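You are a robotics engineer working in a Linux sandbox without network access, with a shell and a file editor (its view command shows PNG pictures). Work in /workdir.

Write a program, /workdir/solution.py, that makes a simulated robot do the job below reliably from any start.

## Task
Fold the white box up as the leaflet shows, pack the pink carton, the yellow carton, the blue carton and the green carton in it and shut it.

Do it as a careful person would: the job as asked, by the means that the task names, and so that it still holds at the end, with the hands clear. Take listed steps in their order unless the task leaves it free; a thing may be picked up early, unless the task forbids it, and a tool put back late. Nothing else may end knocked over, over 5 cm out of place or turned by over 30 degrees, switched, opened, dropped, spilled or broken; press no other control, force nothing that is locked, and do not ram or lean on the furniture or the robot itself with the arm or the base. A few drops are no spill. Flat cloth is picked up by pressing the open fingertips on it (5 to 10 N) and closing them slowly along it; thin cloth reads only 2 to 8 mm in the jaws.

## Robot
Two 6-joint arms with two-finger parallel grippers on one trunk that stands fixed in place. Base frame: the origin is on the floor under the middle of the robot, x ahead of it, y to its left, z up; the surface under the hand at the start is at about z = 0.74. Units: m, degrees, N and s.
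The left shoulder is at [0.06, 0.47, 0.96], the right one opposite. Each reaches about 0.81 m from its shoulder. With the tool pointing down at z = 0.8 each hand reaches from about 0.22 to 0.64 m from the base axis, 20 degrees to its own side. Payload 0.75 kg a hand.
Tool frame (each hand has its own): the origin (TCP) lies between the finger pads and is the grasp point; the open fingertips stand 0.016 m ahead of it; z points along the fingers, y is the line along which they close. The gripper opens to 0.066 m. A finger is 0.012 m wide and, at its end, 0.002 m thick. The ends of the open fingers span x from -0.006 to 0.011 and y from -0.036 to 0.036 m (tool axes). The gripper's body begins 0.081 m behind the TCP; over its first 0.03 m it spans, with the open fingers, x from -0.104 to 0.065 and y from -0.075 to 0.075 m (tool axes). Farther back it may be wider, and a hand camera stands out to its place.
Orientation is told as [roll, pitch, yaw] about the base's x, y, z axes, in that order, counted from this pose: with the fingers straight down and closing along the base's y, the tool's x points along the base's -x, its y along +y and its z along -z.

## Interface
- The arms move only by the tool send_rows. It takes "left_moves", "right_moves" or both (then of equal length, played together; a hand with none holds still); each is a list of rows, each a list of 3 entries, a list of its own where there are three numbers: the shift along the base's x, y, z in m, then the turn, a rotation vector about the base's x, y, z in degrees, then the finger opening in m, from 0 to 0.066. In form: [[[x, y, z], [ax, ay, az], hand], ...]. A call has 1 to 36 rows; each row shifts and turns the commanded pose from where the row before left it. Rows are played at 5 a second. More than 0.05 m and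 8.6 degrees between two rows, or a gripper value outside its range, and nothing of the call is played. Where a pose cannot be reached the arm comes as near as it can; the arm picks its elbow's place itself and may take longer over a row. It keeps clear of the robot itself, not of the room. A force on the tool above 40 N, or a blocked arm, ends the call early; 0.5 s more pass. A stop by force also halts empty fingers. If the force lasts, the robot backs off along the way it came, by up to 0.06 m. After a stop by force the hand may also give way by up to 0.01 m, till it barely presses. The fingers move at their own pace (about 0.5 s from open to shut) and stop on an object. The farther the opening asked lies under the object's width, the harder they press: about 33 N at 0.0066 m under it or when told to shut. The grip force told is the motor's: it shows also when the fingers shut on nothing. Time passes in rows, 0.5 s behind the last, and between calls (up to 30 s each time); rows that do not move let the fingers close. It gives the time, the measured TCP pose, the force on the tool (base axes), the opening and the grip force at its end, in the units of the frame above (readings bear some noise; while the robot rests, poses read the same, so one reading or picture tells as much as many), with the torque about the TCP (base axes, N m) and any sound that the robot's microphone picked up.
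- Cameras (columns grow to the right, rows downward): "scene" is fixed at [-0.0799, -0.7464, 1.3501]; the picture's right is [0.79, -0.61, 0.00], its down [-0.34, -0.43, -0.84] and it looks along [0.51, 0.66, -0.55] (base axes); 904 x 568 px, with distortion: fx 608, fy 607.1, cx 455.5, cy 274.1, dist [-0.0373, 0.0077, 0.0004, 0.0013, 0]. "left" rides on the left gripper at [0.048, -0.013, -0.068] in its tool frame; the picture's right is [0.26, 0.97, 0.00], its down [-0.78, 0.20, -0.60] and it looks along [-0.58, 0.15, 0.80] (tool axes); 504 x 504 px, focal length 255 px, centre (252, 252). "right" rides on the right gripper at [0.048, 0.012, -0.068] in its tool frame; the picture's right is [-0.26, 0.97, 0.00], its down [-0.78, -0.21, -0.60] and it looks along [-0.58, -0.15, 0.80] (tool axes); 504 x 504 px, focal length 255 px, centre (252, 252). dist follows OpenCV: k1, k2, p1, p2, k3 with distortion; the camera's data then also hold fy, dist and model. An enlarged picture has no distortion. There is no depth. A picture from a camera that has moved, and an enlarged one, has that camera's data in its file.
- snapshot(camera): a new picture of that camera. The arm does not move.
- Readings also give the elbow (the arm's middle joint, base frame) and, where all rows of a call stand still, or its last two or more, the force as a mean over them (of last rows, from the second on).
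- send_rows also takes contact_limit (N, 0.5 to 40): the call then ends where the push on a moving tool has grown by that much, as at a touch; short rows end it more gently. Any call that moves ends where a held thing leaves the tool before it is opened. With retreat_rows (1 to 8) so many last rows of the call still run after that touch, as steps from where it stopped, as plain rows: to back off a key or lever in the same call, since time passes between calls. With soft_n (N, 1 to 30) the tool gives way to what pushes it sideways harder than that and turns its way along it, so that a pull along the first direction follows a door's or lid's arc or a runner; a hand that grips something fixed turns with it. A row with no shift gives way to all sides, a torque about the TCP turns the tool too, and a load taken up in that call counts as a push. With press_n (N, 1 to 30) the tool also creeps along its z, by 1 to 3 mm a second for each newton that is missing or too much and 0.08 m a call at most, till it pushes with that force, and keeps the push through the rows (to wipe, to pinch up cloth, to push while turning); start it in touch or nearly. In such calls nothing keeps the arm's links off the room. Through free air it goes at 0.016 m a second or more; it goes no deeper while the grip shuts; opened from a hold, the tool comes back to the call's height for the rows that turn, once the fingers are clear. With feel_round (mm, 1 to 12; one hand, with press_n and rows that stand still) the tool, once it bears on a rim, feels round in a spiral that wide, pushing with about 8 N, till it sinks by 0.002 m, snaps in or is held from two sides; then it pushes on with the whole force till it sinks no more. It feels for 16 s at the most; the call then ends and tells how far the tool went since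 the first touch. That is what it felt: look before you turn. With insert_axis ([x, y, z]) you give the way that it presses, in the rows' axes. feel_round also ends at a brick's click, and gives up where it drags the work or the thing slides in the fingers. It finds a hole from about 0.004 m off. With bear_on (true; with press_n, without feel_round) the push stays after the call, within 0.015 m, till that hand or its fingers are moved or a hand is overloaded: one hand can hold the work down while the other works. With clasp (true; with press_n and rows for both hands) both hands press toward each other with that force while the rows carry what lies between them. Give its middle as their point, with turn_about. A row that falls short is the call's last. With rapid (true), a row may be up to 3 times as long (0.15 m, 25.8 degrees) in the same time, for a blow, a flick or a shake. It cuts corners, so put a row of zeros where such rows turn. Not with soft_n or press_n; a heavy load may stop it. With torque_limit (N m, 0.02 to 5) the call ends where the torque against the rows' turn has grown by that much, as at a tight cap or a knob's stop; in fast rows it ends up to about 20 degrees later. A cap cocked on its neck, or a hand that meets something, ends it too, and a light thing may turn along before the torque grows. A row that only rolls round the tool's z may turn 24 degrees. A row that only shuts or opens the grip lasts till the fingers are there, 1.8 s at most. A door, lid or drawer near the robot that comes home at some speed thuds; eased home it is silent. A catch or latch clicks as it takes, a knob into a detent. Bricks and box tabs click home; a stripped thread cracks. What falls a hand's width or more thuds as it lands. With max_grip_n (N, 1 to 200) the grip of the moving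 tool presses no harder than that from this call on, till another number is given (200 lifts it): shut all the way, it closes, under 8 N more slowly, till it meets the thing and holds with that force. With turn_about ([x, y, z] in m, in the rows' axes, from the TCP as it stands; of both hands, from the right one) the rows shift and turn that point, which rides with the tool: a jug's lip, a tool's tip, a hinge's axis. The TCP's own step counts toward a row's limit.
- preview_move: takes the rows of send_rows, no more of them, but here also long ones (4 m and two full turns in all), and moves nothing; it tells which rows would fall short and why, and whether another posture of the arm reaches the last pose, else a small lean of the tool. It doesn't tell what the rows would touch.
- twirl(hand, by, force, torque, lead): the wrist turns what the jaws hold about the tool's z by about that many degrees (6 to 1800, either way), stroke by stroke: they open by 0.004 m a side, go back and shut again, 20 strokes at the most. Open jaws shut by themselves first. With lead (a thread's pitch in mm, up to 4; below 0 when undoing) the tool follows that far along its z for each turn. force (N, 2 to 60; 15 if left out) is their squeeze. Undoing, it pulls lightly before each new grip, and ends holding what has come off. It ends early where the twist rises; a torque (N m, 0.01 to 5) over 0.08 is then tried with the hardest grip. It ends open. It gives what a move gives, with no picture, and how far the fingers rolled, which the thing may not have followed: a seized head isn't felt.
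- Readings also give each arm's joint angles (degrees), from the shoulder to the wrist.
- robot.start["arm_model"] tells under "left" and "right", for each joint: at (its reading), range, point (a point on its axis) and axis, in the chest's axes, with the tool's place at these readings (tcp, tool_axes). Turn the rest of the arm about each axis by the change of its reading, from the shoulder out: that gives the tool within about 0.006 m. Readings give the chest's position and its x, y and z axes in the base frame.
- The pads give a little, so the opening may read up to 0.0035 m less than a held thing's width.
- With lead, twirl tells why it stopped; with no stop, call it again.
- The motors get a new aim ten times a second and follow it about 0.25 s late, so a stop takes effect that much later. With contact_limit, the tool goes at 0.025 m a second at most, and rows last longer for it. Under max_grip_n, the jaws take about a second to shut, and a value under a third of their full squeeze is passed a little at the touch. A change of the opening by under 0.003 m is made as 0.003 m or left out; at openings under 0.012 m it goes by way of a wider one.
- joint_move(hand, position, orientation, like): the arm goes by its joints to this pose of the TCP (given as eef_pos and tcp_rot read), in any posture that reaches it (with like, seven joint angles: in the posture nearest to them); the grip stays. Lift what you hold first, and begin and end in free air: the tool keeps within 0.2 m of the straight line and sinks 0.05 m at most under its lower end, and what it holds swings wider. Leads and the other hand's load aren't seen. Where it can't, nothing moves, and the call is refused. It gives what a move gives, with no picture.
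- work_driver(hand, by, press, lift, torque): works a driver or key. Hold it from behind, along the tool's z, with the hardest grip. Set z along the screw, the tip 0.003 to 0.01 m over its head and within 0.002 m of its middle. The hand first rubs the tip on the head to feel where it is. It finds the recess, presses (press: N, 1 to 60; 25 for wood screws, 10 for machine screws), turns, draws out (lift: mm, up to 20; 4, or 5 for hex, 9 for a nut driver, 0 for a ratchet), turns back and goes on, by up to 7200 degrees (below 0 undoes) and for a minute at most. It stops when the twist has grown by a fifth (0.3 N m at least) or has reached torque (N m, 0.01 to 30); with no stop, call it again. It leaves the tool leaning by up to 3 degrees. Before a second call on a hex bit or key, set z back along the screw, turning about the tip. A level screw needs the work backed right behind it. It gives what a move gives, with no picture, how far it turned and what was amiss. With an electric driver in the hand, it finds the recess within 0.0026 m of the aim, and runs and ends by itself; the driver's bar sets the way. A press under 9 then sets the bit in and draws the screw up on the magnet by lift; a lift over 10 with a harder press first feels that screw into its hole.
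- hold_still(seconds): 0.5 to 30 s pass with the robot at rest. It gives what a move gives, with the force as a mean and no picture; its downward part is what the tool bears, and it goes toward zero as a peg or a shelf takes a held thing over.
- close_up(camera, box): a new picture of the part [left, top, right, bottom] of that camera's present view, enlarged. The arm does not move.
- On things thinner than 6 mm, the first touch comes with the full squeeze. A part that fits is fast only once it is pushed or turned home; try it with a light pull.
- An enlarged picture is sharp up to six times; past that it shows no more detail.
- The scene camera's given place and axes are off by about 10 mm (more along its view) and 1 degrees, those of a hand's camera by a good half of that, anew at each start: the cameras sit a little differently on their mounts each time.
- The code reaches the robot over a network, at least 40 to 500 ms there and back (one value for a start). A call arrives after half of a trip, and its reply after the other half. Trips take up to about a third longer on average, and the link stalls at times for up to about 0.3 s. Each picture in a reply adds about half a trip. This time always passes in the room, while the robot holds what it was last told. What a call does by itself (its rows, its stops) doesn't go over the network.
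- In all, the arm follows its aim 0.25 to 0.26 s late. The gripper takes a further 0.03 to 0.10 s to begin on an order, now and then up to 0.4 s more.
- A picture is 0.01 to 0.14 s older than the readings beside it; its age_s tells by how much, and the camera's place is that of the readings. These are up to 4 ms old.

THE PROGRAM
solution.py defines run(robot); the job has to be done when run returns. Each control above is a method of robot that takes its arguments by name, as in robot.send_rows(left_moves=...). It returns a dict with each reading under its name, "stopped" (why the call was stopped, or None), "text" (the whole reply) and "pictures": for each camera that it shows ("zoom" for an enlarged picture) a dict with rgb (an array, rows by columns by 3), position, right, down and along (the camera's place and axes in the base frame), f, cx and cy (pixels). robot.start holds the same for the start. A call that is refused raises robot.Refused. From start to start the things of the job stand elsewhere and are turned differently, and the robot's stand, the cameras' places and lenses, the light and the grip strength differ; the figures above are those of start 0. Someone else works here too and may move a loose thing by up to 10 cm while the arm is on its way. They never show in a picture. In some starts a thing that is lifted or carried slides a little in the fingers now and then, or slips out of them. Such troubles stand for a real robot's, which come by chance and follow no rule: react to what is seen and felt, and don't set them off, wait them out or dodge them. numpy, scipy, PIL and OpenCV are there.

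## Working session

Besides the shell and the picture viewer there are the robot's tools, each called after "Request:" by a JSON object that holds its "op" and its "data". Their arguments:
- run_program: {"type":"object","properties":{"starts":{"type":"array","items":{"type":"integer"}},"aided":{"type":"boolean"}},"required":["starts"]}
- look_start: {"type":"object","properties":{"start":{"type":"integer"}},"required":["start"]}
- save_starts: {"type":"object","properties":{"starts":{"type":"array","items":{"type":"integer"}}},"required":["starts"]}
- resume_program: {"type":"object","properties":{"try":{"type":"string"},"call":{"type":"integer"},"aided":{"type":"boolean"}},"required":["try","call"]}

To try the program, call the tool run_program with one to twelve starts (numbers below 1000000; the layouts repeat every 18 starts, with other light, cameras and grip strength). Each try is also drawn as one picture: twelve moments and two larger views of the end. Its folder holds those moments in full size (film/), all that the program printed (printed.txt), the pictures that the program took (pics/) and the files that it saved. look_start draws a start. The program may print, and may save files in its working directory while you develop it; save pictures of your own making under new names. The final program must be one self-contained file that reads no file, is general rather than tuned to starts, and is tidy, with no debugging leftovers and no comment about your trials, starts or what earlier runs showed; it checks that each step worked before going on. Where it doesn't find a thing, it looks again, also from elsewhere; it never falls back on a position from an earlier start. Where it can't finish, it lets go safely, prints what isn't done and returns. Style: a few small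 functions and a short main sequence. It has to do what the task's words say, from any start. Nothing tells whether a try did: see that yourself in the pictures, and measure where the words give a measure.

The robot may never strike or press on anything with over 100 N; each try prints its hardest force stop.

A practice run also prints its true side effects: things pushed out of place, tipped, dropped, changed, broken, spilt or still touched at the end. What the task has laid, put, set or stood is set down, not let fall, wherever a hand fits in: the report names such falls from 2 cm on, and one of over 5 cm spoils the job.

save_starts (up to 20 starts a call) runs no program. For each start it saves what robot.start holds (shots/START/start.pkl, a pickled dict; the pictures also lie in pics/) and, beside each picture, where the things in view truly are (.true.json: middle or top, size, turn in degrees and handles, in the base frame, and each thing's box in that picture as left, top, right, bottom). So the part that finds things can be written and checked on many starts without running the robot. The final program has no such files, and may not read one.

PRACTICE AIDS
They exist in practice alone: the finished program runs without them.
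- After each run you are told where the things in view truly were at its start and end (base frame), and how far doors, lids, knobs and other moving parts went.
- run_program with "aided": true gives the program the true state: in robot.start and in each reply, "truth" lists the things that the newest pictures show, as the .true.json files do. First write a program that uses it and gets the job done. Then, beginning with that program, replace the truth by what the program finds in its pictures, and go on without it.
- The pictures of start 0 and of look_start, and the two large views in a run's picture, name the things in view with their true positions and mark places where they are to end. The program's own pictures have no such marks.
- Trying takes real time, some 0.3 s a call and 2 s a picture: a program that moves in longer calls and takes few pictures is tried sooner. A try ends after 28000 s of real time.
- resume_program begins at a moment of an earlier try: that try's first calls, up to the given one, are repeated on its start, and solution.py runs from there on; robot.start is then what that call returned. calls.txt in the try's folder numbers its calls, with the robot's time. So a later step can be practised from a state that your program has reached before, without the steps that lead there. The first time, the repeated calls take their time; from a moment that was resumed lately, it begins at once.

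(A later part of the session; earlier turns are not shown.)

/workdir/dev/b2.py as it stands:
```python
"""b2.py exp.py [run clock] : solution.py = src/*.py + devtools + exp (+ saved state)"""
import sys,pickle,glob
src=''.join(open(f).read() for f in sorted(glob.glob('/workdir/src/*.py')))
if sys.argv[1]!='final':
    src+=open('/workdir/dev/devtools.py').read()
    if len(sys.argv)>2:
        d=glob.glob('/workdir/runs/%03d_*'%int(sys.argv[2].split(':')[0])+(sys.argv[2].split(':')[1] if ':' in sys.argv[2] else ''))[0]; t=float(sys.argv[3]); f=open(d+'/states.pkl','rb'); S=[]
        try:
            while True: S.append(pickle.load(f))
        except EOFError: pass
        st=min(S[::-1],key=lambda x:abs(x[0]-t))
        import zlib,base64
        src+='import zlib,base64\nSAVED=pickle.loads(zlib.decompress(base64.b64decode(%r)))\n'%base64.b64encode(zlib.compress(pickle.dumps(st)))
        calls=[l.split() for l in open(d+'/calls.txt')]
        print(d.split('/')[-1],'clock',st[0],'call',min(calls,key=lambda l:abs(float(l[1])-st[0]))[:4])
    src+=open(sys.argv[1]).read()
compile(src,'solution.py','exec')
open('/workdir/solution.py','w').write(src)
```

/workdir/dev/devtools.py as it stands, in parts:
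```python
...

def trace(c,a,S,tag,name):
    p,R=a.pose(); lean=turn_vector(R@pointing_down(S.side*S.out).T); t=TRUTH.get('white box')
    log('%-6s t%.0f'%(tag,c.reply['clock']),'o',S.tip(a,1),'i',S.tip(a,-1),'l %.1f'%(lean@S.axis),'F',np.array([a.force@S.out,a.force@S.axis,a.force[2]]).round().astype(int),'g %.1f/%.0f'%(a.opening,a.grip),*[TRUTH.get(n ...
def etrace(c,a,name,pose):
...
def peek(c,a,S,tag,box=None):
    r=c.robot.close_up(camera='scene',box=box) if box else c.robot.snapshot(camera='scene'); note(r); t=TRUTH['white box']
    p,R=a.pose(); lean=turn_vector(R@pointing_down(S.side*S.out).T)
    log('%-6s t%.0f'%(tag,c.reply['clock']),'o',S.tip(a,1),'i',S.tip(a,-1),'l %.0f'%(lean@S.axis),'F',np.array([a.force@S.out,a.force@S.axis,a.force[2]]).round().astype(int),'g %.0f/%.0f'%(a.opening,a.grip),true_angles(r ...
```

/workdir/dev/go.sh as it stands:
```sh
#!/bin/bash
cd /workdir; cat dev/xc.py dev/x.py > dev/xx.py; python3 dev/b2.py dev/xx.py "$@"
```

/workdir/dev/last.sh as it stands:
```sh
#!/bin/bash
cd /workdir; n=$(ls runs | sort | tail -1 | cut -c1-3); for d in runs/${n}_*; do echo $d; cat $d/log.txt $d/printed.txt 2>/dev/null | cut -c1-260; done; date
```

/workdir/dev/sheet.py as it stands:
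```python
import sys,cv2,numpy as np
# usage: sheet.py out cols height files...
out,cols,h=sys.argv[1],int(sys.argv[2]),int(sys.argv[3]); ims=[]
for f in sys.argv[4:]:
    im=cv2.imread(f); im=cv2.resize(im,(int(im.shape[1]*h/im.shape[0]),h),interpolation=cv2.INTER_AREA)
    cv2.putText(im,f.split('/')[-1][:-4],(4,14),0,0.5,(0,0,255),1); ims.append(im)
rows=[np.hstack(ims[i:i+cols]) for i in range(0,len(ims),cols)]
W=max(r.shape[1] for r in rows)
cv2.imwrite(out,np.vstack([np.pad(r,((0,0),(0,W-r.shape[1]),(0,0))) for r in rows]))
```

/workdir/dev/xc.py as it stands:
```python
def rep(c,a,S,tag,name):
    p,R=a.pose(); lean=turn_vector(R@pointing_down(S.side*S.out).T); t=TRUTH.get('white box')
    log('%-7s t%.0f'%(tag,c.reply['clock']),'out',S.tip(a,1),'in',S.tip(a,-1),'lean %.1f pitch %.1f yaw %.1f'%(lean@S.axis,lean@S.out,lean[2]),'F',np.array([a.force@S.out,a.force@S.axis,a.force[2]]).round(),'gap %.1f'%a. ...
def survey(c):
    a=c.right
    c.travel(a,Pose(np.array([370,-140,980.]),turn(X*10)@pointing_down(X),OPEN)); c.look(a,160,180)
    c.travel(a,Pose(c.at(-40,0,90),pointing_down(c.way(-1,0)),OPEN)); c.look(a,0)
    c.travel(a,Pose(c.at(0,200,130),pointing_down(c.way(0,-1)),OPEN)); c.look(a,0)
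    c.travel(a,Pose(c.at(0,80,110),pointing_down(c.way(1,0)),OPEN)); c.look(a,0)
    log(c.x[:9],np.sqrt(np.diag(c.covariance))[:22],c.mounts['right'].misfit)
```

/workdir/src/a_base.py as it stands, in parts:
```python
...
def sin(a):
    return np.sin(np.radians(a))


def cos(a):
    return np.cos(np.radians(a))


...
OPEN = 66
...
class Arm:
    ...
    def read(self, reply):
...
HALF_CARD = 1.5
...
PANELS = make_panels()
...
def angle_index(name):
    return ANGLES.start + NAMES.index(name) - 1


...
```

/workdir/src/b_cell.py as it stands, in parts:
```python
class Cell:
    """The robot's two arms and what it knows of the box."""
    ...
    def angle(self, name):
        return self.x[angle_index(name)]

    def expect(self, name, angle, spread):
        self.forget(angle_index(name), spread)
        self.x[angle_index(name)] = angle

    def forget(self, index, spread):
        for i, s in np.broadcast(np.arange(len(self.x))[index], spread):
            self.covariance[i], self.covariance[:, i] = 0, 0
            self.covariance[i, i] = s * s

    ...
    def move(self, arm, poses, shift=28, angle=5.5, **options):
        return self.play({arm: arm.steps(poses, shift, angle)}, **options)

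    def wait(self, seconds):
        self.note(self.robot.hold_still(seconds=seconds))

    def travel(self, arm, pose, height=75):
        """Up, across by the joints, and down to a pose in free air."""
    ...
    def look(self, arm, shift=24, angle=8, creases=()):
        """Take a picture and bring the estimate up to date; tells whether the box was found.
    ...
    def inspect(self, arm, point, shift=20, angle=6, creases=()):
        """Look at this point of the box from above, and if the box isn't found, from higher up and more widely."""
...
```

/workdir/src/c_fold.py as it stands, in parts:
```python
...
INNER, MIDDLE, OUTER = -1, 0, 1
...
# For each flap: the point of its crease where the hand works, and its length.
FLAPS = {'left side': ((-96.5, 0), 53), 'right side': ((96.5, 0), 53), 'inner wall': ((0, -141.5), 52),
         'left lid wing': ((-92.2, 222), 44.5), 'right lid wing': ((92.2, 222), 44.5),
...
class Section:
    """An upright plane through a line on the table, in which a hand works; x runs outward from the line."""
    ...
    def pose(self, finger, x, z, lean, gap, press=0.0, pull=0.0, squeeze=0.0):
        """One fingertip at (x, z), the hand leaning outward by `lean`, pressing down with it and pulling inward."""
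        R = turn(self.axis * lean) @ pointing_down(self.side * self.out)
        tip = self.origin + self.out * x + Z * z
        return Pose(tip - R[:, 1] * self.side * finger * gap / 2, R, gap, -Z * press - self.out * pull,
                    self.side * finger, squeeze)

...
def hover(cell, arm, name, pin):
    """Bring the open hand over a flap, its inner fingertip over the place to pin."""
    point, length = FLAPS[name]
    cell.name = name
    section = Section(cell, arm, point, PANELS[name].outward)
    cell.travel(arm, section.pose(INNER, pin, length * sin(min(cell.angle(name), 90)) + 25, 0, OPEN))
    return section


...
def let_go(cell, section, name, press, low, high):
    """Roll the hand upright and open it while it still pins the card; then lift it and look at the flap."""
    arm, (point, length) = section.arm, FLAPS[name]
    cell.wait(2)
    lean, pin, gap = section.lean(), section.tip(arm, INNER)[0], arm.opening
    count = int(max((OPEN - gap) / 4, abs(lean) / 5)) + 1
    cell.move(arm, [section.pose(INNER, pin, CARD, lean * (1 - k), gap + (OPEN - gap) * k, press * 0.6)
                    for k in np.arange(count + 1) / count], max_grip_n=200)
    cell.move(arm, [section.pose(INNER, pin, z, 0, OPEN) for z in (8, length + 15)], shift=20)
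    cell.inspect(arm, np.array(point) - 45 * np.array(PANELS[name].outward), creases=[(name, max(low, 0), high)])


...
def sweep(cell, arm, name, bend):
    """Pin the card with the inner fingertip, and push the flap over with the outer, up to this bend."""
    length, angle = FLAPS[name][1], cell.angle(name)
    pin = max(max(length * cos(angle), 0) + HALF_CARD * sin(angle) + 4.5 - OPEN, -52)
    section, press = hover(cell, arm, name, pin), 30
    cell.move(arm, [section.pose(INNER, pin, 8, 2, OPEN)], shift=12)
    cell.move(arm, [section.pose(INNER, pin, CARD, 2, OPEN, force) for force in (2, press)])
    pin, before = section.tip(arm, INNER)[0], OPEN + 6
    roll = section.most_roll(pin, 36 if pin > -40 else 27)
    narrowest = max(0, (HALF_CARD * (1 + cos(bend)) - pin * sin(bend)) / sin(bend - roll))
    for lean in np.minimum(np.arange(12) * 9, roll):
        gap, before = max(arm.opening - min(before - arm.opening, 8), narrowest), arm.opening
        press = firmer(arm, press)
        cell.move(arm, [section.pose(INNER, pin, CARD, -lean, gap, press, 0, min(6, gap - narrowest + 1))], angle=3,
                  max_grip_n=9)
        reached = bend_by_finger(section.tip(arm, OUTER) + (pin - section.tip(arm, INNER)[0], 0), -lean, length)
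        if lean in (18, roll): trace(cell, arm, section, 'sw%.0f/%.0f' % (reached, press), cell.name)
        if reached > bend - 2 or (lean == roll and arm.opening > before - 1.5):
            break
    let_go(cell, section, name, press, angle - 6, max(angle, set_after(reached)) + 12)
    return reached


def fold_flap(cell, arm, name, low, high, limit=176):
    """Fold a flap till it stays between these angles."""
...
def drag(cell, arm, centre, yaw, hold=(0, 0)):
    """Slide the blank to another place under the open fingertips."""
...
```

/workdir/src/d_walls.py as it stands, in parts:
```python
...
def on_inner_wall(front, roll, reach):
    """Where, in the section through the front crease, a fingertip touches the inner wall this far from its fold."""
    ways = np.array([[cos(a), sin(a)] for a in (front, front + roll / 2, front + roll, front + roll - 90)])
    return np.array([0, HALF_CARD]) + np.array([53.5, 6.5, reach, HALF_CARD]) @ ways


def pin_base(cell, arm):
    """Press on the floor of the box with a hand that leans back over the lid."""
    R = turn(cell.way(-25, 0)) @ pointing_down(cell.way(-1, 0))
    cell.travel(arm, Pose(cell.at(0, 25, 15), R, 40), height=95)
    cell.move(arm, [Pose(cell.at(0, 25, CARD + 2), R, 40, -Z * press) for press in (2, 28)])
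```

Request:
{"op": "resume_program", "data": {"try": "035_start15", "call": 233, "aided": true}}

```text
start 15: the program ran to its end; ended at 490 s after 30 calls; force stops 0; side effects: toy box is still touched; toy box inner is still touched; picture: runs/036_start15/film.png
truly, at the start (base frame, m): white box middle [0.394, -0.181, 0.741], turned -177.0 degrees; pink carton middle [0.581, 0.222, 0.76], turned 115.0 degrees; white box inside top [0.394, -0.183, 0.743], turned -177.0 degrees; yellow carton middle [0.499, 0.244, 0.76], turned 105.0 degrees; blue carton middle [0.454, 0.173, 0.76], turned 108.0 degrees; green carton middle [0.372, 0.195, 0.76], turned 118.0 degrees; order board middle [0.486, 0.212, 0.744], turned 111.0 degrees; white box inner wall middle [0.385, -0.014, 0.741], turned to -0.0 degrees (shut 90.0, open 0.0); white box right front ear middle [0.266, -0.08, 0.741], turned to -0.0 degrees (shut 90.0, open 0.0); white box wall top middle [0.387, -0.043, 0.741], turned to -0.0 degrees (shut 90.0, open 0.0); white box front wall middle [0.388, -0.073, 0.741], turned to -0.0 degrees (shut 90.0, open 0.0); white box right side middle [0.271, -0.187, 0.741], turned to 0.0 degrees (shut 90.0, open 0.0); white box right back ear middle [0.277, -0.294, 0.741], turned to 0.0 degrees (shut 90.0, open 0.0); white box left front ear middle [0.511, -0.067, 0.741], turned to -0.0 degrees (shut 90.0, open 0.0); white box back wall middle [0.399, -0.289, 0.741], turned to -0.0 degrees (shut 90.0, open 0.0); white box left side middle [0.517, -0.175, 0.741], turned to 0.0 degrees (shut 90.0, open 0.0)
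truly, at the end (base frame, m): white box middle [0.313, -0.144, 0.741], turned -179.0 degrees; pink carton middle [0.581, 0.222, 0.76], turned 115.0 degrees; white box inside top [0.313, -0.145, 0.743], turned -179.0 degrees; yellow carton middle [0.499, 0.244, 0.76], turned 105.0 degrees; blue carton middle [0.454, 0.173, 0.76], turned 108.0 degrees; green carton middle [0.372, 0.195, 0.76], turned 118.0 degrees; white box inner wall middle [0.313, -0.092, 0.798], turned to 4.4 degrees (shut 90.0, open 0.0); white box wall top middle [0.313, -0.062, 0.795], turned to 83.8 degrees (shut 90.0, open 0.0); white box front wall middle [0.313, -0.06, 0.768], turned to 86.7 degrees (shut 90.0, open 0.0); white box back wall middle [0.315, -0.252, 0.742], turned to 0.0 degrees (shut 90.0, open 0.0); white box right back ear middle [0.241, -0.23, 0.773], turned to 75.2 degrees (shut 90.0, open 0.0); white box left front ear middle [0.394, -0.086, 0.771], turned to 137.6 degrees (shut 90.0, open 0.0); white box left back ear middle [0.388, -0.23, 0.772], turned to 72.6 degrees (shut 90.0, open 0.0); white box right front ear middle [0.231, -0.088, 0.771], turned to 138.2 degrees (shut 90.0, open 0.0); white box right side middle [0.212, -0.145, 0.768], turned to 79.9 degrees (shut 90.0, open 0.0); white box left side middle [0.415, -0.143, 0.768], turned to 80.1 degrees (shut 90.0, open 0.0)
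truly, parts that move: white box inner wall turns from 90 (shut) to 0 (open) degrees: -0 at the start, -1.1 to 14.9 on the way, 4.4 at the end; white box right front ear turns from 90 (shut) to 0 (open) degrees: -0 at the start, -0 to 140.4 on the way, 138.2 at the end; white box wall top turns from 90 (shut) to 0 (open) degrees: -0 at the start, -0 to 83.8 on the way, 83.8 at the end; white box front wall turns from 90 (shut) to 0 (open) degrees: -0 at the start, -0 to 103.3 on the way, 86.7 at the end; white box right side turns from 90 (shut) to 0 (open) degrees: 0 at the start, 0 to 79.9 on the way, 79.9 at the end; white box right back ear turns from 90 (shut) to 0 (open) degrees: 0 at the start, -1 to 133.2 on the way, 75.2 at the end; white box left front ear turns from 90 (shut) to 0 (open) degrees: -0 at the start, -1 to 140.3 on the way, 137.6 at the end; white box back wall turns from 90 (shut) to 0 (open) degrees: -0 at the start, -0.6 to 0.7 on the way, 0 at the end
```

```bash
cd /workdir && dev/last.sh | cut -c1-200 | head -30; d=runs/036_start15; ls $d/pics | grep png | tr '\n' ' '; python3 dev/sheet.py pics/s.png 3 330 $(ls $d/pics/*zoom*.png | head -12)
```

```text
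runs/036_start15
[ 38.9  25.1 127.1  58.7  22.4  72.6] [-0.   0.9  0.4] [-7.3 -8.5 29.8]
look1 l t458 ok 52/83 [ 311.5 -141.8  739.4  179.9] err [-1.5  2.2] -0 | wt=2 iw=30 ls=78 lfe=79 lbe=73 rs=76 rfe=73 rbe=76 | true iw=-1.1 lbe=72.6 lfe=77.7 ls=78.5 rbe=75.2 rfe=70.9 rs=75.7 wt=4.6
[-51.3  25.2 108.  -45.3  28.1 -12.4]
down   t460 o [123.4   1.5] i [81.1 28.7] l 33 F [6 3 7] g 50/0 iw=-1.1 lbe=72.6 lfe=77.7 ls=78.5 rbe=75.2 rfe=70.9 rs=75.7 wt=4.6 [ 313 -144  741] -180.0
under  t462 o [104.7   1.9] i [62.4 29.2] l 33 F [6 1 4] g 50/1 fw=0.6 lbe=72.6 lfe=77.7 ls=78.5 rbe=75.2 rfe=70.9 rs=75.7 wt=6.1 [ 313 -144  741] -180.0
lift   t466 o [60.9 73.3] i [27.5 95. ] l 33 F [4 2 0] g 40/1 fw=40.2 iw=7.4 lbe=72.6 lfe=77.7 ls=78.5 rbe=75.2 rfe=70.9 rs=75.7 wt=14.5 [ 313 -144  741] -180.0
lift   t469 o [-14.6  83.3] i [-41.  100.7] l 33 F [5 1 1] g 32/1 fw=93.7 iw=5.6 lbe=72.6 lfe=104.7 ls=76.0 rbe=75.2 rfe=100.4 rs=70.6 wt=13.1 [ 313 -144  741] -180.0
off    t476 o [163.2  37.2] i [108.   73.2] l 33 F [1 1 1] g 66/0 fw=42.1 iw=0.8 lbe=72.6 lfe=77.9 ls=75.8 rbe=75.2 rfe=71.1 rs=70.5 wt=6.5 [ 313 -144  741] -179.0
p2     t481 o [24.  41.7] i [-30.6  77.8] l 33 F [7 3 3] g 66/0 fw=99.4 iw=11.9 lbe=72.6 lfe=129.4 ls=71.6 rbe=75.2 rfe=121.2 rs=68.5 wt=25.6 [ 313 -144  741] -179.0
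r100   t482 o [10.8 46. ] i [-42.1  66.8] l 21 F [4 1 7] g 57/1 fw=103.3 iw=12.0 lbe=72.6 lfe=138.9 ls=68.3 rbe=75.2 rfe=136.1 rs=66.9 wt=45.2 [ 313 -144  741] -179.0
r135   t484 o [-9.6 56.1] i [-41.7  63.9] l 14 F [ 5  1 16] g 33/0 fw=102.7 iw=12.6 lbe=72.6 lfe=140.3 ls=70.7 rbe=75.2 rfe=140.4 rs=70.6 wt=51.2 [ 313 -144  741] -179.0
r160   t486 o [-14.4  59.2] i [-37.1  62.4] l 8 F [-3 -2 16] g 23/4 fw=98.6 iw=12.2 lbe=72.6 lfe=139.9 ls=72.4 rbe=75.2 rfe=140.1 rs=72.1 wt=59.4 [ 313 -144  741] -179.0
sq     t487 o [-24.1  62.7] i [-24.1  62.7] l 6 F [-5 -2 23] g 0/20 fw=84.5 iw=9.3 lbe=72.6 lfe=129.6 ls=73.7 rbe=75.2 rfe=130.2 rs=73.2 wt=76.8 [ 313 -144  741] -179.0
clock: 487.1
left_eef_pos: [0.3194, -0.0855, 0.8187]
left_tcp_rot: [-5.4, -2.5, -1.0]
left_force: [1.9, -5.0, 22.9]
left_moment: [-0.11, 0.29, 0.07]
left_finger_gap: 0.0
left_finger_force: 20.4
left_joint angles: [64.9, 62.4, 0.0, 33.1, 0.2, 78.5, 63.7]
left_elbow: [0.1839, 0.204, 1.046]
right_eef_pos: [0.3103, -0.1842, 0.7589]
right_tcp_rot: [0.8, 24.7, -87.4]
right_force: [-2.6, -5.6, 27.2]
right_moment: [0.07, 0.29, 0.13]
right_finger_gap: 0.0406
right_finger_force: 0.7
right_joint angles: [38.8, 25.4, 0.0, 126.8, 59.3, 22.6, 71.8]
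284_left.png 288_zoom.png 290_zoom.png 292_zoom.png 294_zoom.png 297_zoom.png 299_zoom.png 301_zoom.png 304_zoom.png 306_zoom.png 308_zoom.png 311_zoom.png 
```

View /workdir/pics/s.png

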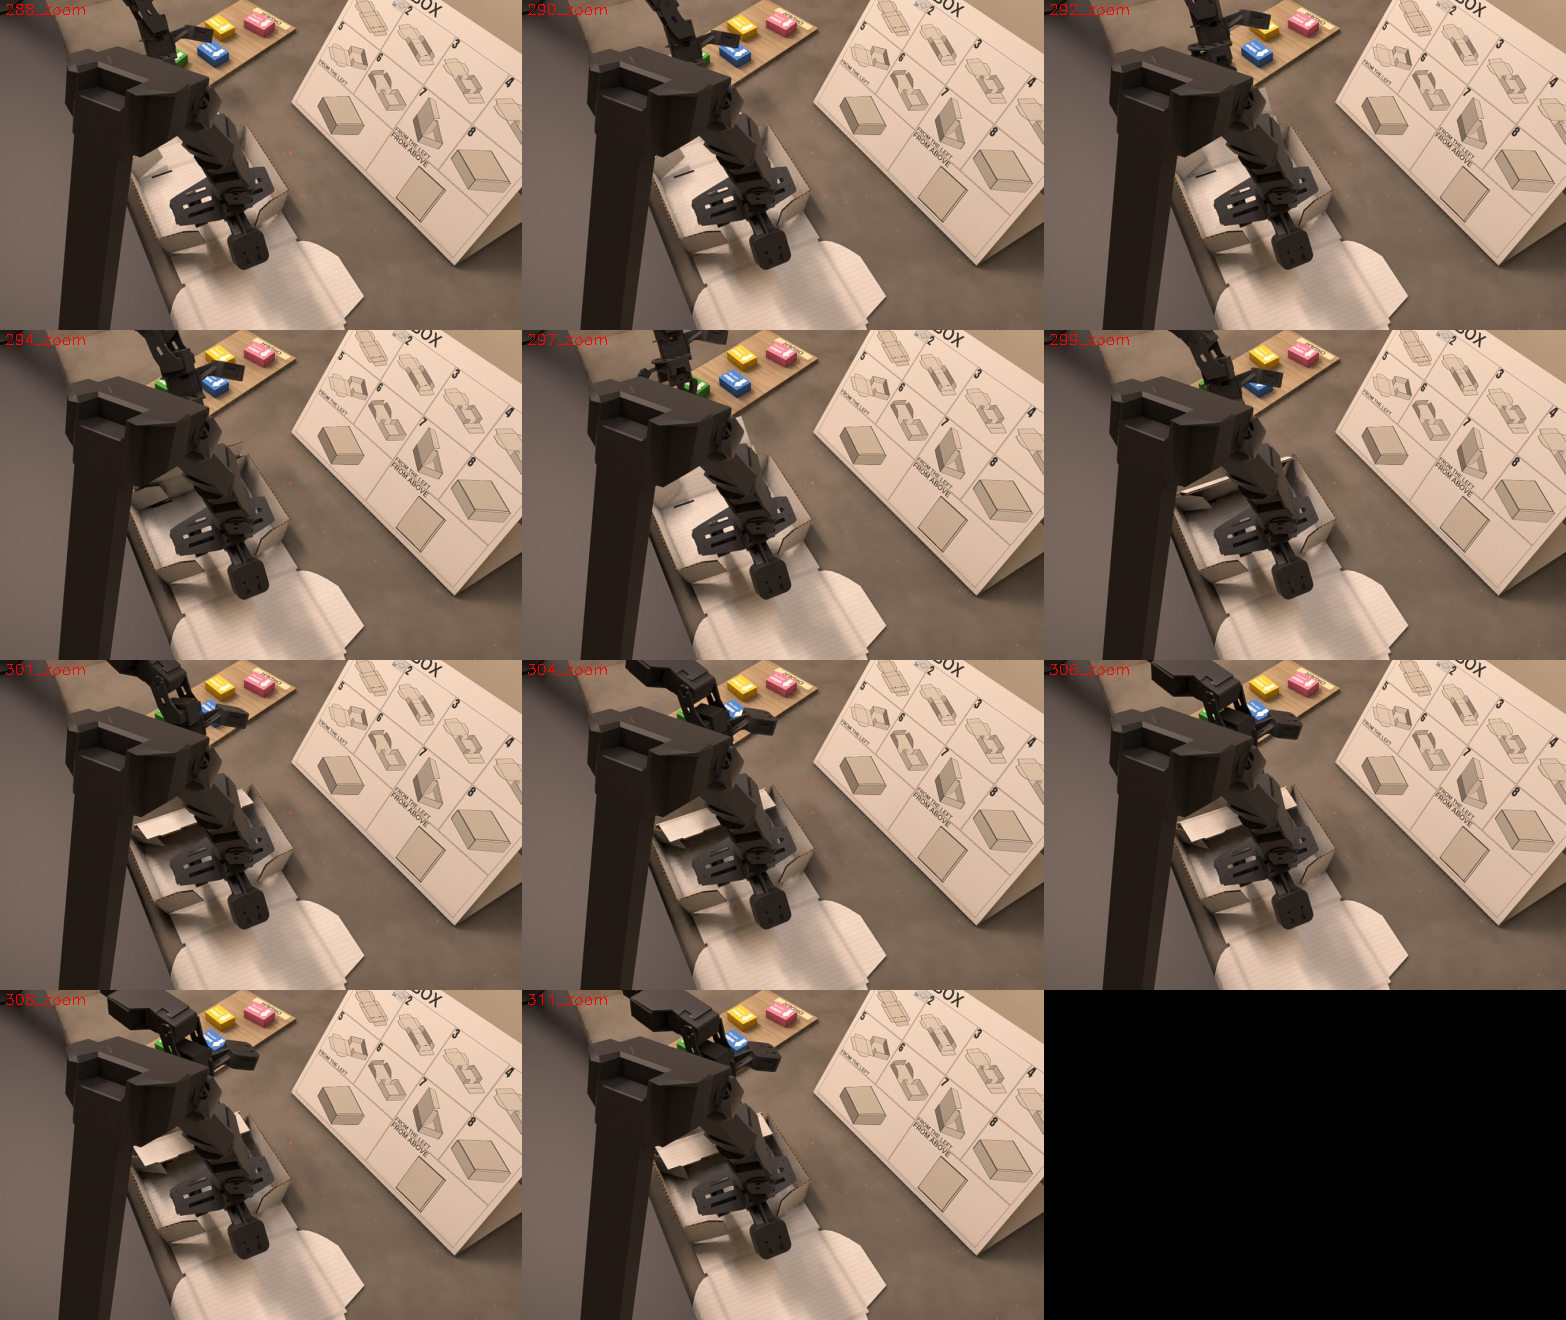

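```bash
cd /workdir
cat > dev/x.py <<'EOF'
def run(robot):
    c=Cell(robot); a=c.right; l=c.left; B=[250,150,700,430]
    c.expect('inner wall',0,1); c.expect('wall top',5,2)
    pin_base(c,a)
    S=Section(c,l,(0,-81.5),(0,-1))
    c.travel(l,S.pose(OUTER,135,60,33,OPEN)); c.look(l,12,3)
    S=Section(c,l,(0,-81.5),(0,-1),S.side)
    c.move(l,[S.pose(OUTER,124,8,33,50)],shift=15)
    c.move(l,[S.pose(OUTER,124,0,33,50,4)])
    c.move(l,[S.pose(OUTER,100,0,33,50,3,3)],shift=5)
    c.move(l,[S.pose(OUTER,*on_inner_wall(f,.45*f,40),33,50) for f in range(10,71,10)],shift=8); peek(c,l,S,'lift',B)
    c.wait(1)
    c.move(l,[S.pose(OUTER,*on_inner_wall(f,.45*f,40),33,50) for f in (60,50,40,30)]+[S.pose(OUTER,130,45,33,OPEN),S.pose(OUTER,170,35,33,OPEN),S.pose(INNER,110,62,33,OPEN)],shift=12); peek(c,l,S,'off',B)
    c.look(l,0,0,[('front wall',20,55),('wall top',0,25)])
    for st in (((38,10,44,33),(50,18,45,33),(62,32,45,33)),((70,50,43,30),(76,70,41,25)),((81,90,38,20),),((84,112,36,15),),((86,135,34,10),),((88,160,32,3),)):
        P=[]
        for f,r,reach,lean in st:
            x,z=on_inner_wall(f,r,reach); P.append(S.pose(INNER,x,z,lean,min(OPEN,(5-x)/cos(lean)+(135-r)*.8*(r<135)) if r>90 else OPEN))
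        c.move(l,P,shift=7,angle=3); peek(c,l,S,'f%d r%d'%(f,r),B)
        if r in (70,112): c.look(l,0,0,[('front wall',60,100),('wall top',10,90),('inner wall',10,90)])
    c.move(l,[S.pose(MIDDLE,-4,20,0,10),S.pose(MIDDLE,-4,20,0,0)],max_grip_n=200); peek(c,l,S,'sq',B)
    c.wait(1)
    c.move(l,[S.pose(MIDDLE,-4,20,0,30),S.pose(MIDDLE,-4,20,0,30)]); peek(c,l,S,'open',B)
EOF
dev/go.sh 35 449
```

```text
035_start15 clock 448.4 call ['233', '448.4', 's', 'send_rows']
```

Request:
{"op": "resume_program", "data": {"try": "035_start15", "call": 233, "aided": true}}

```text
start 15: the program ran to its end; ended at 491 s after 33 calls; force stops 0; side effects: toy box is still touched; toy box inner is still touched; picture: runs/037_start15/film.png
truly, at the start (base frame, m): white box middle [0.394, -0.181, 0.741], turned -177.0 degrees; pink carton middle [0.581, 0.222, 0.76], turned 115.0 degrees; white box inside top [0.394, -0.183, 0.743], turned -177.0 degrees; yellow carton middle [0.499, 0.244, 0.76], turned 105.0 degrees; blue carton middle [0.454, 0.173, 0.76], turned 108.0 degrees; green carton middle [0.372, 0.195, 0.76], turned 118.0 degrees; order board middle [0.486, 0.212, 0.744], turned 111.0 degrees; white box inner wall middle [0.385, -0.014, 0.741], turned to -0.0 degrees (shut 90.0, open 0.0); white box right front ear middle [0.266, -0.08, 0.741], turned to -0.0 degrees (shut 90.0, open 0.0); white box wall top middle [0.387, -0.043, 0.741], turned to -0.0 degrees (shut 90.0, open 0.0); white box front wall middle [0.388, -0.073, 0.741], turned to -0.0 degrees (shut 90.0, open 0.0); white box right side middle [0.271, -0.187, 0.741], turned to 0.0 degrees (shut 90.0, open 0.0); white box right back ear middle [0.277, -0.294,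 0.741], turned to 0.0 degrees (shut 90.0, open 0.0); white box left front ear middle [0.511, -0.067, 0.741], turned to -0.0 degrees (shut 90.0, open 0.0); white box back wall middle [0.399, -0.289, 0.741], turned to -0.0 degrees (shut 90.0, open 0.0); white box left side middle [0.517, -0.175, 0.741], turned to 0.0 degrees (shut 90.0, open 0.0)
truly, at the end (base frame, m): white box middle [0.313, -0.144, 0.741], turned -179.0 degrees; pink carton middle [0.581, 0.222, 0.76], turned 115.0 degrees; white box inside top [0.313, -0.146, 0.743], turned -179.0 degrees; yellow carton middle [0.499, 0.244, 0.76], turned 105.0 degrees; blue carton middle [0.454, 0.173, 0.76], turned 108.0 degrees; green carton middle [0.372, 0.195, 0.76], turned 118.0 degrees; white box inner wall middle [0.313, -0.089, 0.799], turned to 13.7 degrees (shut 90.0, open 0.0); white box wall top middle [0.313, -0.06, 0.795], turned to 76.9 degrees (shut 90.0, open 0.0); white box front wall middle [0.313, -0.059, 0.768], turned to 83.9 degrees (shut 90.0, open 0.0); white box back wall middle [0.314, -0.252, 0.741], turned to 0.0 degrees (shut 90.0, open 0.0); white box right back ear middle [0.242, -0.23, 0.772], turned to 75.2 degrees (shut 90.0, open 0.0); white box left front ear middle [0.388, -0.079, 0.771], turned to 119.4 degrees (shut 90.0, open 0.0); white box left back ear middle [0.387, -0.23, 0.772], turned to 72.6 degrees (shut 90.0, open 0.0); white box right front ear middle [0.237, -0.082, 0.771], turned to 121.1 degrees (shut 90.0, open 0.0); white box right side middle [0.213, -0.145, 0.768], turned to 81.4 degrees (shut 90.0, open 0.0); white box left side middle [0.414, -0.143, 0.768], turned to 81.8 degrees (shut 90.0, open 0.0)
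truly, parts that move: white box inner wall turns from 90 (shut) to 0 (open) degrees: -0 at the start, -1.1 to 18.6 on the way, 13.7 at the end; white box right front ear turns from 90 (shut) to 0 (open) degrees: -0 at the start, -0 to 127.9 on the way, 121.1 at the end; white box wall top turns from 90 (shut) to 0 (open) degrees: -0 at the start, -0 to 76.9 on the way, 76.9 at the end; white box front wall turns from 90 (shut) to 0 (open) degrees: -0 at the start, -0 to 98.5 on the way, 83.9 at the end; white box right side turns from 90 (shut) to 0 (open) degrees: 0 at the start, 0 to 81.4 on the way, 81.4 at the end; white box right back ear turns from 90 (shut) to 0 (open) degrees: 0 at the start, 0 to 75.2 on the way, 75.2 at the end; white box left front ear turns from 90 (shut) to 0 (open) degrees: -0 at the start, -0 to 126.7 on the way, 119.4 at the end; white box back wall turns from 90 (shut) to 0 (open) degrees: -0 at the start, -0 to -0 on the way, 0 at the end
```

```bash
cd /workdir && dev/last.sh | cut -c1-220 | sed 's/ lbe=[0-9.]*//g; s/ rbe=[0-9.]*//g' | head -30
```

```text
runs/037_start15
look1 l t458 ok 74/79 [ 311.3 -144.1  739.4  180.3] err [-1.7  0.9] 0 | wt=6 ls=78 lfe=79 rs=76 rfe=73 | true iw=-1.1 lfe=77.7 ls=78.5 rfe=70.9 rs=75.7 wt=4.6
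lift   t467 o [ 12.8 100.7] i [-29.4 128.1] l 33 F [4 3 0] g 50/1 fw=74.6 iw=6.5 lfe=85.0 ls=76.0 rfe=83.6 rs=70.6 wt=13.5 [ 313 -144  741] -180.0
off    t473 o [163.8  27.1] i [108.6  63.1] l 33 F [1 0 1] g 66/0 fw=37.7 iw=1.4 lfe=77.9 ls=76.0 rfe=71.1 rs=70.6 wt=7.2 [ 313 -144  741] -180.0
look2 l t473 ok 44/60 [ 311.5 -144.   739.3  180.3] err [-1.5  0. ] 0 | fw=36 wt=10 ls=78 lfe=79 rs=76 rfe=73 | true fw=37.7 iw=1.4 lfe=77.9 ls=76.0 rfe=71.1 rs=70.6 wt=7.2
f62 r32 t477 o [79.3 66.7] i [ 24.2 102.8] l 33 F [ 4  1 -1] g 66/0 fw=72.4 iw=3.5 lfe=84.0 ls=75.2 rfe=82.4 rs=69.6 wt=10.1 [ 313 -144  741] -179.0
f76 r70 t480 o [35.6 61.2] i [-23.4  89.6] l 26 F [5 1 3] g 66/0 fw=95.5 iw=10.2 lfe=112.8 ls=74.6 rfe=105.4 rs=69.7 wt=18.4 [ 313 -144  741] -179.0
look3 l t480 FAIL 29/87 [ 311.5 -143.9  739.3  180.4] err [-1.5  0.1] -1 | fw=94 wt=25 iw=22 ls=78 lfe=79 rs=76 rfe=73 | true fw=95.5 iw=10.2 lfe=112.8 ls=74.5 rfe=105.5 rs=69.7 wt=18.4
f81 r90 t482 o [24.1 54.5] i [-37.3  78.6] l 21 F [5 1 6] g 66/0 fw=97.3 iw=13.0 lfe=119.5 ls=72.4 rfe=115.1 rs=70.1 wt=37.1 [ 313 -144  741] -179.0
f84 r112 t483 o [14.1 52. ] i [-42.1  69.5] l 17 F [ 9  4 11] g 59/0 fw=98.5 iw=16.0 lfe=124.7 ls=73.2 rfe=125.7 rs=72.2 wt=47.2 [ 313 -144  741] -179.0
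look4 l t483 FAIL 40/82 [ 311.9 -144.3  739.3  180.4] err [-1.1 -0.3] -1 | fw=96 wt=54 iw=9 ls=78 lfe=79 rs=76 rfe=73 | true fw=98.4 iw=16.0 lfe=124.9 ls=73.2 rfe=125.9 rs=72.3 wt=47.5
f86 r135 t485 o [-5.9 58.4] i [-37.9  65.8] l 13 F [15  6 20] g 33/0 fw=97.8 iw=17.1 lfe=125.9 ls=75.2 rfe=126.6 rs=74.9 wt=51.1 [ 313 -144  741] -179.0
f88 r160 t487 o [-14.   61.9] i [-37.5  65.3] l 8 F [ 1  0 19] g 24/2 fw=97.2 iw=17.3 lfe=126.7 ls=75.6 rfe=127.9 rs=74.8 wt=53.0 [ 313 -144  741] -179.0
sq     t488 o [-27.8  64. ] i [-27.8  64. ] l 6 F [-2 -1 21] g 0/22 fw=86.0 iw=18.6 lfe=117.7 ls=77.5 rfe=119.1 rs=76.9 wt=66.2 [ 313 -144  741] -179.0
open   t491 o [-12.8  60.1] i [-40.7  62.7] l 5 F [-8 -3 24] g 28/0 fw=83.9 iw=13.7 lfe=119.4 ls=81.8 rfe=121.1 rs=81.4 wt=76.8 [ 313 -144  741] -179.0
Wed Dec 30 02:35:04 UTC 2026
```

```bash
cd /workdir
python3 - <<'EOF'
s=open('src/c_fold.py').read()
s=s.replace("'inner wall': ((0, -141.5), 52)","'wall top': ((0, -135), 58.5)")
s=s.replace("cell.angle(name)","cell.bent(name)")
s=s.replace("4.5 - OPEN, -52)","4.5 - OPEN, -49)")
s=s.replace('''    cell.inspect(arm, np.array(point) - 45 * np.array(PANELS[name].outward), creases=[(name, max(low, 0), high)])''','''    second = cell.bent(name) - cell.angle(name)
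    if name == 'wall top':
        cell.forget(angle_index('inner wall'), 8)
    cell.inspect(arm, np.array(point) - 45 * np.array(PANELS[name].outward),
                 creases=[(name, max(low - second, 0), high - second)])''')
open('src/c_fold.py','w').write(s)
s=open('src/b_cell.py').read()
s=s.replace('''    def expect(self''','''    def bent(self, name):
        """A flap's angle; that of the wall top counts together with the inner wall's."""
        return self.angle(name) + (self.angle('inner wall') if name == 'wall top' else 0)

    def expect(self''')
open('src/b_cell.py','w').write(s)
t=open('dev/devtools.py').read()
t=t.replace("def trace(c,a,S,tag,name):\n","def trace(c,a,S,tag,name):\n    if name=='wall top': name='wall top,inner wall'\n")
open('dev/devtools.py','w').write(t)
EOF
cat > dev/x.py <<'EOF'
def run(robot):
    c=Cell(robot); a=c.right; l=c.left; B=[250,150,700,430]
    c.expect('inner wall',0,1); c.expect('wall top',5,2)
    fold_flap(c,a,'wall top',80,110,160)
EOF
dev/go.sh 35 449; cat > dev/ls.sh <<'EOF'
#!/bin/bash
/workdir/dev/last.sh | sed -E "s/ (${1:-zzz})=[-0-9.]*//g" | cut -c1-${2:-170}
EOF
chmod +x dev/ls.sh
```

```text
035_start15 clock 448.4 call ['233', '448.4', 's', 'send_rows']
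```

Request:
{"op": "resume_program", "data": {"try": "035_start15", "call": 233, "aided": true}}

```text
start 15: the program ran to its end; ended at 607 s after 96 calls; force stops 0; side effects: none; picture: runs/038_start15/film.png
truly, at the start (base frame, m): white box middle [0.394, -0.181, 0.741], turned -177.0 degrees; pink carton middle [0.581, 0.222, 0.76], turned 115.0 degrees; white box inside top [0.394, -0.183, 0.743], turned -177.0 degrees; yellow carton middle [0.499, 0.244, 0.76], turned 105.0 degrees; blue carton middle [0.454, 0.173, 0.76], turned 108.0 degrees; green carton middle [0.372, 0.195, 0.76], turned 118.0 degrees; order board middle [0.486, 0.212, 0.744], turned 111.0 degrees; white box inner wall middle [0.385, -0.014, 0.741], turned to -0.0 degrees (shut 90.0, open 0.0); white box right front ear middle [0.266, -0.08, 0.741], turned to -0.0 degrees (shut 90.0, open 0.0); white box wall top middle [0.387, -0.043, 0.741], turned to -0.0 degrees (shut 90.0, open 0.0); white box front wall middle [0.388, -0.073, 0.741], turned to -0.0 degrees (shut 90.0, open 0.0); white box right side middle [0.271, -0.187, 0.741], turned to 0.0 degrees (shut 90.0, open 0.0); white box right back ear middle [0.277, -0.294, 0.741], turned to 0.0 degrees (shut 90.0, open 0.0); white box left front ear middle [0.511, -0.067, 0.741], turned to -0.0 degrees (shut 90.0, open 0.0); white box back wall middle [0.399, -0.289, 0.741], turned to -0.0 degrees (shut 90.0, open 0.0); white box left side middle [0.517, -0.175, 0.741], turned to 0.0 degrees (shut 90.0, open 0.0)
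truly, at the end (base frame, m): white box middle [0.308, -0.23, 0.742], turned -177.0 degrees; pink carton middle [0.581, 0.222, 0.76], turned 115.0 degrees; white box inside top [0.308, -0.231, 0.743], turned -177.0 degrees; yellow carton middle [0.499, 0.244, 0.76], turned 105.0 degrees; blue carton middle [0.454, 0.173, 0.76], turned 108.0 degrees; green carton middle [0.372, 0.195, 0.76], turned 118.0 degrees; white box inner wall middle [0.3, -0.095, 0.774], turned to 1.5 degrees (shut 90.0, open 0.0); white box right front ear middle [0.227, -0.147, 0.774], turned to 71.0 degrees (shut 90.0, open 0.0); white box wall top middle [0.3, -0.095, 0.745], turned to 87.6 degrees (shut 90.0, open 0.0); white box front wall middle [0.302, -0.122, 0.741], turned to -0.0 degrees (shut 90.0, open 0.0); white box left front ear middle [0.377, -0.141, 0.773], turned to 77.8 degrees (shut 90.0, open 0.0); white box right side middle [0.205, -0.236, 0.767], turned to 75.5 degrees (shut 90.0, open 0.0); white box left side middle [0.41, -0.224, 0.768], turned to 78.5 degrees (shut 90.0, open 0.0); white box right back ear middle [0.238, -0.32, 0.774], turned to 75.0 degrees (shut 90.0, open 0.0); order board middle [0.486, 0.212, 0.744], turned 111.0 degrees; white box left back ear middle [0.388, -0.312, 0.773], turned to 72.4 degrees (shut 90.0, open 0.0)
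truly, parts that move: white box inner wall turns from 90 (shut) to 0 (open) degrees: -0 at the start, -1.1 to 14.7 on the way, 1.5 at the end; white box right front ear turns from 90 (shut) to 0 (open) degrees: -0 at the start, -0 to 91.1 on the way, 71 at the end; white box wall top turns from 90 (shut) to 0 (open) degrees: -0 at the start, -0 to 150.9 on the way, 87.6 at the end; white box front wall turns from 90 (shut) to 0 (open) degrees: -0 at the start, -0.1 to -0 on the way, -0 at the end; white box right side turns from 90 (shut) to 0 (open) degrees: 0 at the start, 0 to 75.7 on the way, 75.5 at the end; white box right back ear turns from 90 (shut) to 0 (open) degrees: 0 at the start, 0 to 75.2 on the way, 75 at the end; white box left front ear turns from 90 (shut) to 0 (open) degrees: -0 at the start, -0 to 91.1 on the way, 77.8 at the end; white box back wall turns from 90 (shut) to 0 (open) degrees: -0 at the start, -0 to -0 on the way, -0 at the end
```

```bash
cd /workdir && dev/ls.sh 'lbe|rbe|lfe|rfe|ls|rs'
```

```text
runs/038_start15
look1 r t452 ok 39/57 [ 311.9 -144.7  739.5  180.3] err [-0.1  0.3] 0 | wt=6 | true iw=-1.1 wt=4.6
press  t454 o [58.7  1.2] i [-6.7  3.7] l 2.2 F [ 3 -1 19] g 65.5/0 4.6 -1.1
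close  t456 o [56.5  1.6] i [-6.7  3.7] l 1.9 F [ 8 -4 11] g 63.2/8 5.1 -1.0
roll41 t458 o [52.4 17. ] i [-9.   3.9] l -12.1 F [ 6 -5 14] g 62.8/8 13.7 7.2
roll48 t460 o [45.5 28.6] i [-11.    4.2] l -23.4 F [ 7 -4 15] g 61.6/8 20.9 13.3
roll48 t462 o [36.6 37.7] i [-11.2   4.6] l -34.7 F [ 8 -4 17] g 58.1/6 30.9 14.7
look2 r t471 ok 160/212 [ 308.5 -163.9  739.4  181.4] err [-0.5  1.1] 0 | wt=15 | true iw=-0.9 wt=11.2
sw34/48 t480 o [48.  22.3] i [-7.5  4. ] l -18.2 F [ 4 -2 19] g 58.5/8 23.7 7.8
sw52/48 t484 o [37.5 37. ] i [-8.9  4.7] l -34.9 F [ 8 -4 16] g 56.6/7 35.9 13.8
sw52/48 t484 o [36.7 36.8] i [-9.8  4.5] l -34.8 F [ 9 -4 18] g 56.6/8 35.9 13.6
look3 r t493 ok 166/220 [ 308.4 -175.9  739.3  182.1] err [-0.6  1.1] 0 | wt=16 | true iw=-0.5 wt=15.7
sw37/48 t502 o [46.2 21. ] i [-6.5  4. ] l -17.9 F [ 6 -3 18] g 55.4/8 28.2 6.9
sw56/48 t505 o [37.6 34.8] i [-6.2  4.3] l -34.8 F [ 7 -5 19] g 53.4/7 40.4 12.6
look4 r t513 ok 165/212 [ 308.1 -183.4  739.3  182.5] err [-0.9  0.6] -0 | wt=17 | true iw=0.7 wt=19.5
sw41/48 t523 o [44.  20.6] i [-7.6  4. ] l -17.9 F [ 3 -2 19] g 54.2/8 32.8 7.2
sw64/48 t526 o [34.2 33.3] i [-7.   4.5] l -34.9 F [ 8 -3 21] g 50.3/8 42.9 14.2
look5 r t534 ok 182/210 [ 307.4 -191.2  739.3  183. ] err [-0.6  0.8] 0 | wt=23 iw=6 | true iw=0.9 wt=21.4
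sw46/48 t543 o [43.1 21.1] i [-10.4   3.9] l -17.8 F [ 7 -3 18] g 56.2/8 37.1 8.0
sw68/48 t546 o [31.2 34.2] i [-11.7   4.4] l -34.8 F [ 6 -3 21] g 52.3/8 52.0 12.3
sw68/48 t552 o [30.4 34.4] i [-12.4   4.5] l -35.0 F [ 8 -5 19] g 52.3/7 52.2 12.3
look6 r t560 ok 182/219 [ 307.2 -198.7  739.3  183.2] err [0.2 1.3] 0 | wt=28 iw=7 | true iw=1.3 wt=28.3
sw81/48 t570 o [16.6 13.3] i [-12.8   4.2] l -17.3 F [ 4 -4 15] g 30.8/0 70.0 11.5
sw152/48 t572 o [-12.    6.7] i [-15.5   4.3] l -34.1 F [ 7 -3 14] g 4.3/1 115.1 5.0
sw153/48 t573 o [-12.    6.7] i [-15.5   4.3] l -34.4 F [ 6 -3 17] g 4.3/1 115.4 5.0
look7 r t583 ok 186/228 [ 307.8 -213.2  739.3  183. ] err [-0.2  0.8] 0 | wt=61 iw=7 | true iw=1.4 wt=65.0
sw133/48 t593 o [-11.6  13.4] i [-41.4   4. ] l -17.5 F [ 4 -1 14] g 31.2/6 124.1 3.9
sw157/48 t596 o [-32.5  13.6] i [-46.1   4.4] l -34.0 F [ 6 -3 15] g 16.4/7 150.7 4.4
sw157/48 t597 o [-32.6  13.6] i [-46.2   4.4] l -34.0 F [ 6 -3 15] g 16.4/8 150.7 4.4
look8 r t607 ok 245/305 [ 307.7 -228.8  739.3  183.3] err [-0.3  1.2] 0 | wt=86 iw=11 | true iw=1.5 wt=87.6
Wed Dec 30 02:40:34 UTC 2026
```

```bash
cd /workdir
cat > dev/x.py <<'EOF'
def on_inner_wall(front, top, inner, reach):
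    ways = np.array([[cos(a), sin(a)] for a in (front, front + top, front + top+inner, front + top+inner - 90)])
    return np.array([0, HALF_CARD]) + np.array([53.5, 6.5, reach, HALF_CARD]) @ ways
def run(robot):
    c=Cell(robot); a=c.right; l=c.left; B=[250,150,700,430]
    drag(c,a,(303,-135),180)
    pin_base(c,a)
    S=Section(c,l,(0,-81.5),(0,-1))
    c.travel(l,S.pose(INNER,75,70,27,OPEN)); c.look(l,12,3)
    S=Section(c,l,(0,-81.5),(0,-1),S.side)
    c.move(l,[S.pose(INNER,70,45,27,OPEN)],shift=12)
    for st in (((0,90,2,38,27),(10,95,5,38,27),(25,95,5,38,27),(40,95,5,38,27)),((55,95,5,38,27),(70,92,5,38,24)),((83,90,5,38,20),),((86,90,22,36,15),),((87,90,45,34,10),),((88,90,70,32,3),)):
        P=[]
        for f,t,i,reach,lean in st:
            x,z=on_inner_wall(f,t,i,reach); r=t+i; P.append(S.pose(INNER,x,z,lean,min(OPEN,(5-x)/cos(lean)+(135-r)*.8*(r<135)) if f>80 else OPEN))
        c.move(l,P,shift=7,angle=3); peek(c,l,S,'f%d r%d'%(f,r),B)
        if f in (70,86): c.look(l,0,0,[('front wall',55,100),('wall top',80,120)])
    c.move(l,[S.pose(MIDDLE,-4,20,0,10),S.pose(MIDDLE,-4,20,0,0)],max_grip_n=200); peek(c,l,S,'sq',B)
    c.wait(1)
    c.move(l,[S.pose(MIDDLE,-4,20,0,30),S.pose(MIDDLE,-4,20,0,30)]); peek(c,l,S,'open',B)
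EOF
dev/go.sh 38 607
```

```text
038_start15 clock 606.7 call ['328', '606.7', 's', 'send_rows']
```

Request:
{"op": "resume_program", "data": {"try": "038_start15", "call": 328, "aided": true}}

```text
start 15: the program ran to its end; ended at 651 s after 32 calls; force stops 0; side effects: toy box is still touched; picture: runs/039_start15/film.png
truly, at the start (base frame, m): white box middle [0.394, -0.181, 0.741], turned -177.0 degrees; pink carton middle [0.581, 0.222, 0.76], turned 115.0 degrees; white box inside top [0.394, -0.183, 0.743], turned -177.0 degrees; yellow carton middle [0.499, 0.244, 0.76], turned 105.0 degrees; blue carton middle [0.454, 0.173, 0.76], turned 108.0 degrees; green carton middle [0.372, 0.195, 0.76], turned 118.0 degrees; order board middle [0.486, 0.212, 0.744], turned 111.0 degrees; white box inner wall middle [0.385, -0.014, 0.741], turned to -0.0 degrees (shut 90.0, open 0.0); white box right front ear middle [0.266, -0.08, 0.741], turned to -0.0 degrees (shut 90.0, open 0.0); white box wall top middle [0.387, -0.043, 0.741], turned to -0.0 degrees (shut 90.0, open 0.0); white box front wall middle [0.388, -0.073, 0.741], turned to -0.0 degrees (shut 90.0, open 0.0); white box right side middle [0.271, -0.187, 0.741], turned to 0.0 degrees (shut 90.0, open 0.0); white box right back ear middle [0.277, -0.294, 0.741], turned to 0.0 degrees (shut 90.0, open 0.0); white box left front ear middle [0.511, -0.067, 0.741], turned to -0.0 degrees (shut 90.0, open 0.0); white box back wall middle [0.399, -0.289, 0.741], turned to -0.0 degrees (shut 90.0, open 0.0); white box left side middle [0.517, -0.175, 0.741], turned to 0.0 degrees (shut 90.0, open 0.0)
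truly, at the end (base frame, m): white box middle [0.311, -0.142, 0.741], turned -178.0 degrees; pink carton middle [0.581, 0.222, 0.76], turned 115.0 degrees; white box inside top [0.311, -0.144, 0.743], turned -178.0 degrees; yellow carton middle [0.499, 0.244, 0.76], turned 105.0 degrees; blue carton middle [0.454, 0.173, 0.76], turned 108.0 degrees; white box front wall middle [0.308, -0.034, 0.742], turned to 0.1 degrees (shut 90.0, open 0.0); white box inner wall middle [0.307, -0.006, 0.774], turned to 0.7 degrees (shut 90.0, open 0.0); white box back wall middle [0.314, -0.25, 0.742], turned to 0.0 degrees (shut 90.0, open 0.0); white box wall top middle [0.307, -0.007, 0.745], turned to 87.7 degrees (shut 90.0, open 0.0); white box left front ear middle [0.382, -0.055, 0.773], turned to 77.9 degrees (shut 90.0, open 0.0); white box right front ear middle [0.232, -0.057, 0.774], turned to 71.1 degrees (shut 90.0, open 0.0); white box right back ear middle [0.238, -0.23, 0.774], turned to 74.9 degrees (shut 90.0, open 0.0); white box left back ear middle [0.388, -0.227, 0.773], turned to 72.4 degrees (shut 90.0, open 0.0); white box right side middle [0.208, -0.145, 0.767], turned to 75.5 degrees (shut 90.0, open 0.0); white box left side middle [0.413, -0.139, 0.768], turned to 78.5 degrees (shut 90.0, open 0.0); white box lid middle [0.318, -0.353, 0.742], turned to -0.0 degrees (shut 90.0, open 0.0)
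truly, parts that move: white box inner wall turns from 90 (shut) to 0 (open) degrees: -0 at the start, -1.1 to 14.7 on the way, 0.7 at the end; white box right front ear turns from 90 (shut) to 0 (open) degrees: -0 at the start, -0 to 92.3 on the way, 71.1 at the end; white box wall top turns from 90 (shut) to 0 (open) degrees: -0 at the start, -0 to 150.9 on the way, 87.7 at the end; white box front wall turns from 90 (shut) to 0 (open) degrees: -0 at the start, -0.1 to 3.8 on the way, 0.1 at the end; white box right side turns from 90 (shut) to 0 (open) degrees: 0 at the start, 0 to 75.7 on the way, 75.5 at the end; white box right back ear turns from 90 (shut) to 0 (open) degrees: 0 at the start, 0 to 75.2 on the way, 74.9 at the end; white box left front ear turns from 90 (shut) to 0 (open) degrees: -0 at the start, -0 to 92.3 on the way, 77.9 at the end; white box back wall turns from 90 (shut) to 0 (open) degrees: -0 at the start, -0 to -0 on the way, 0 at the end
```

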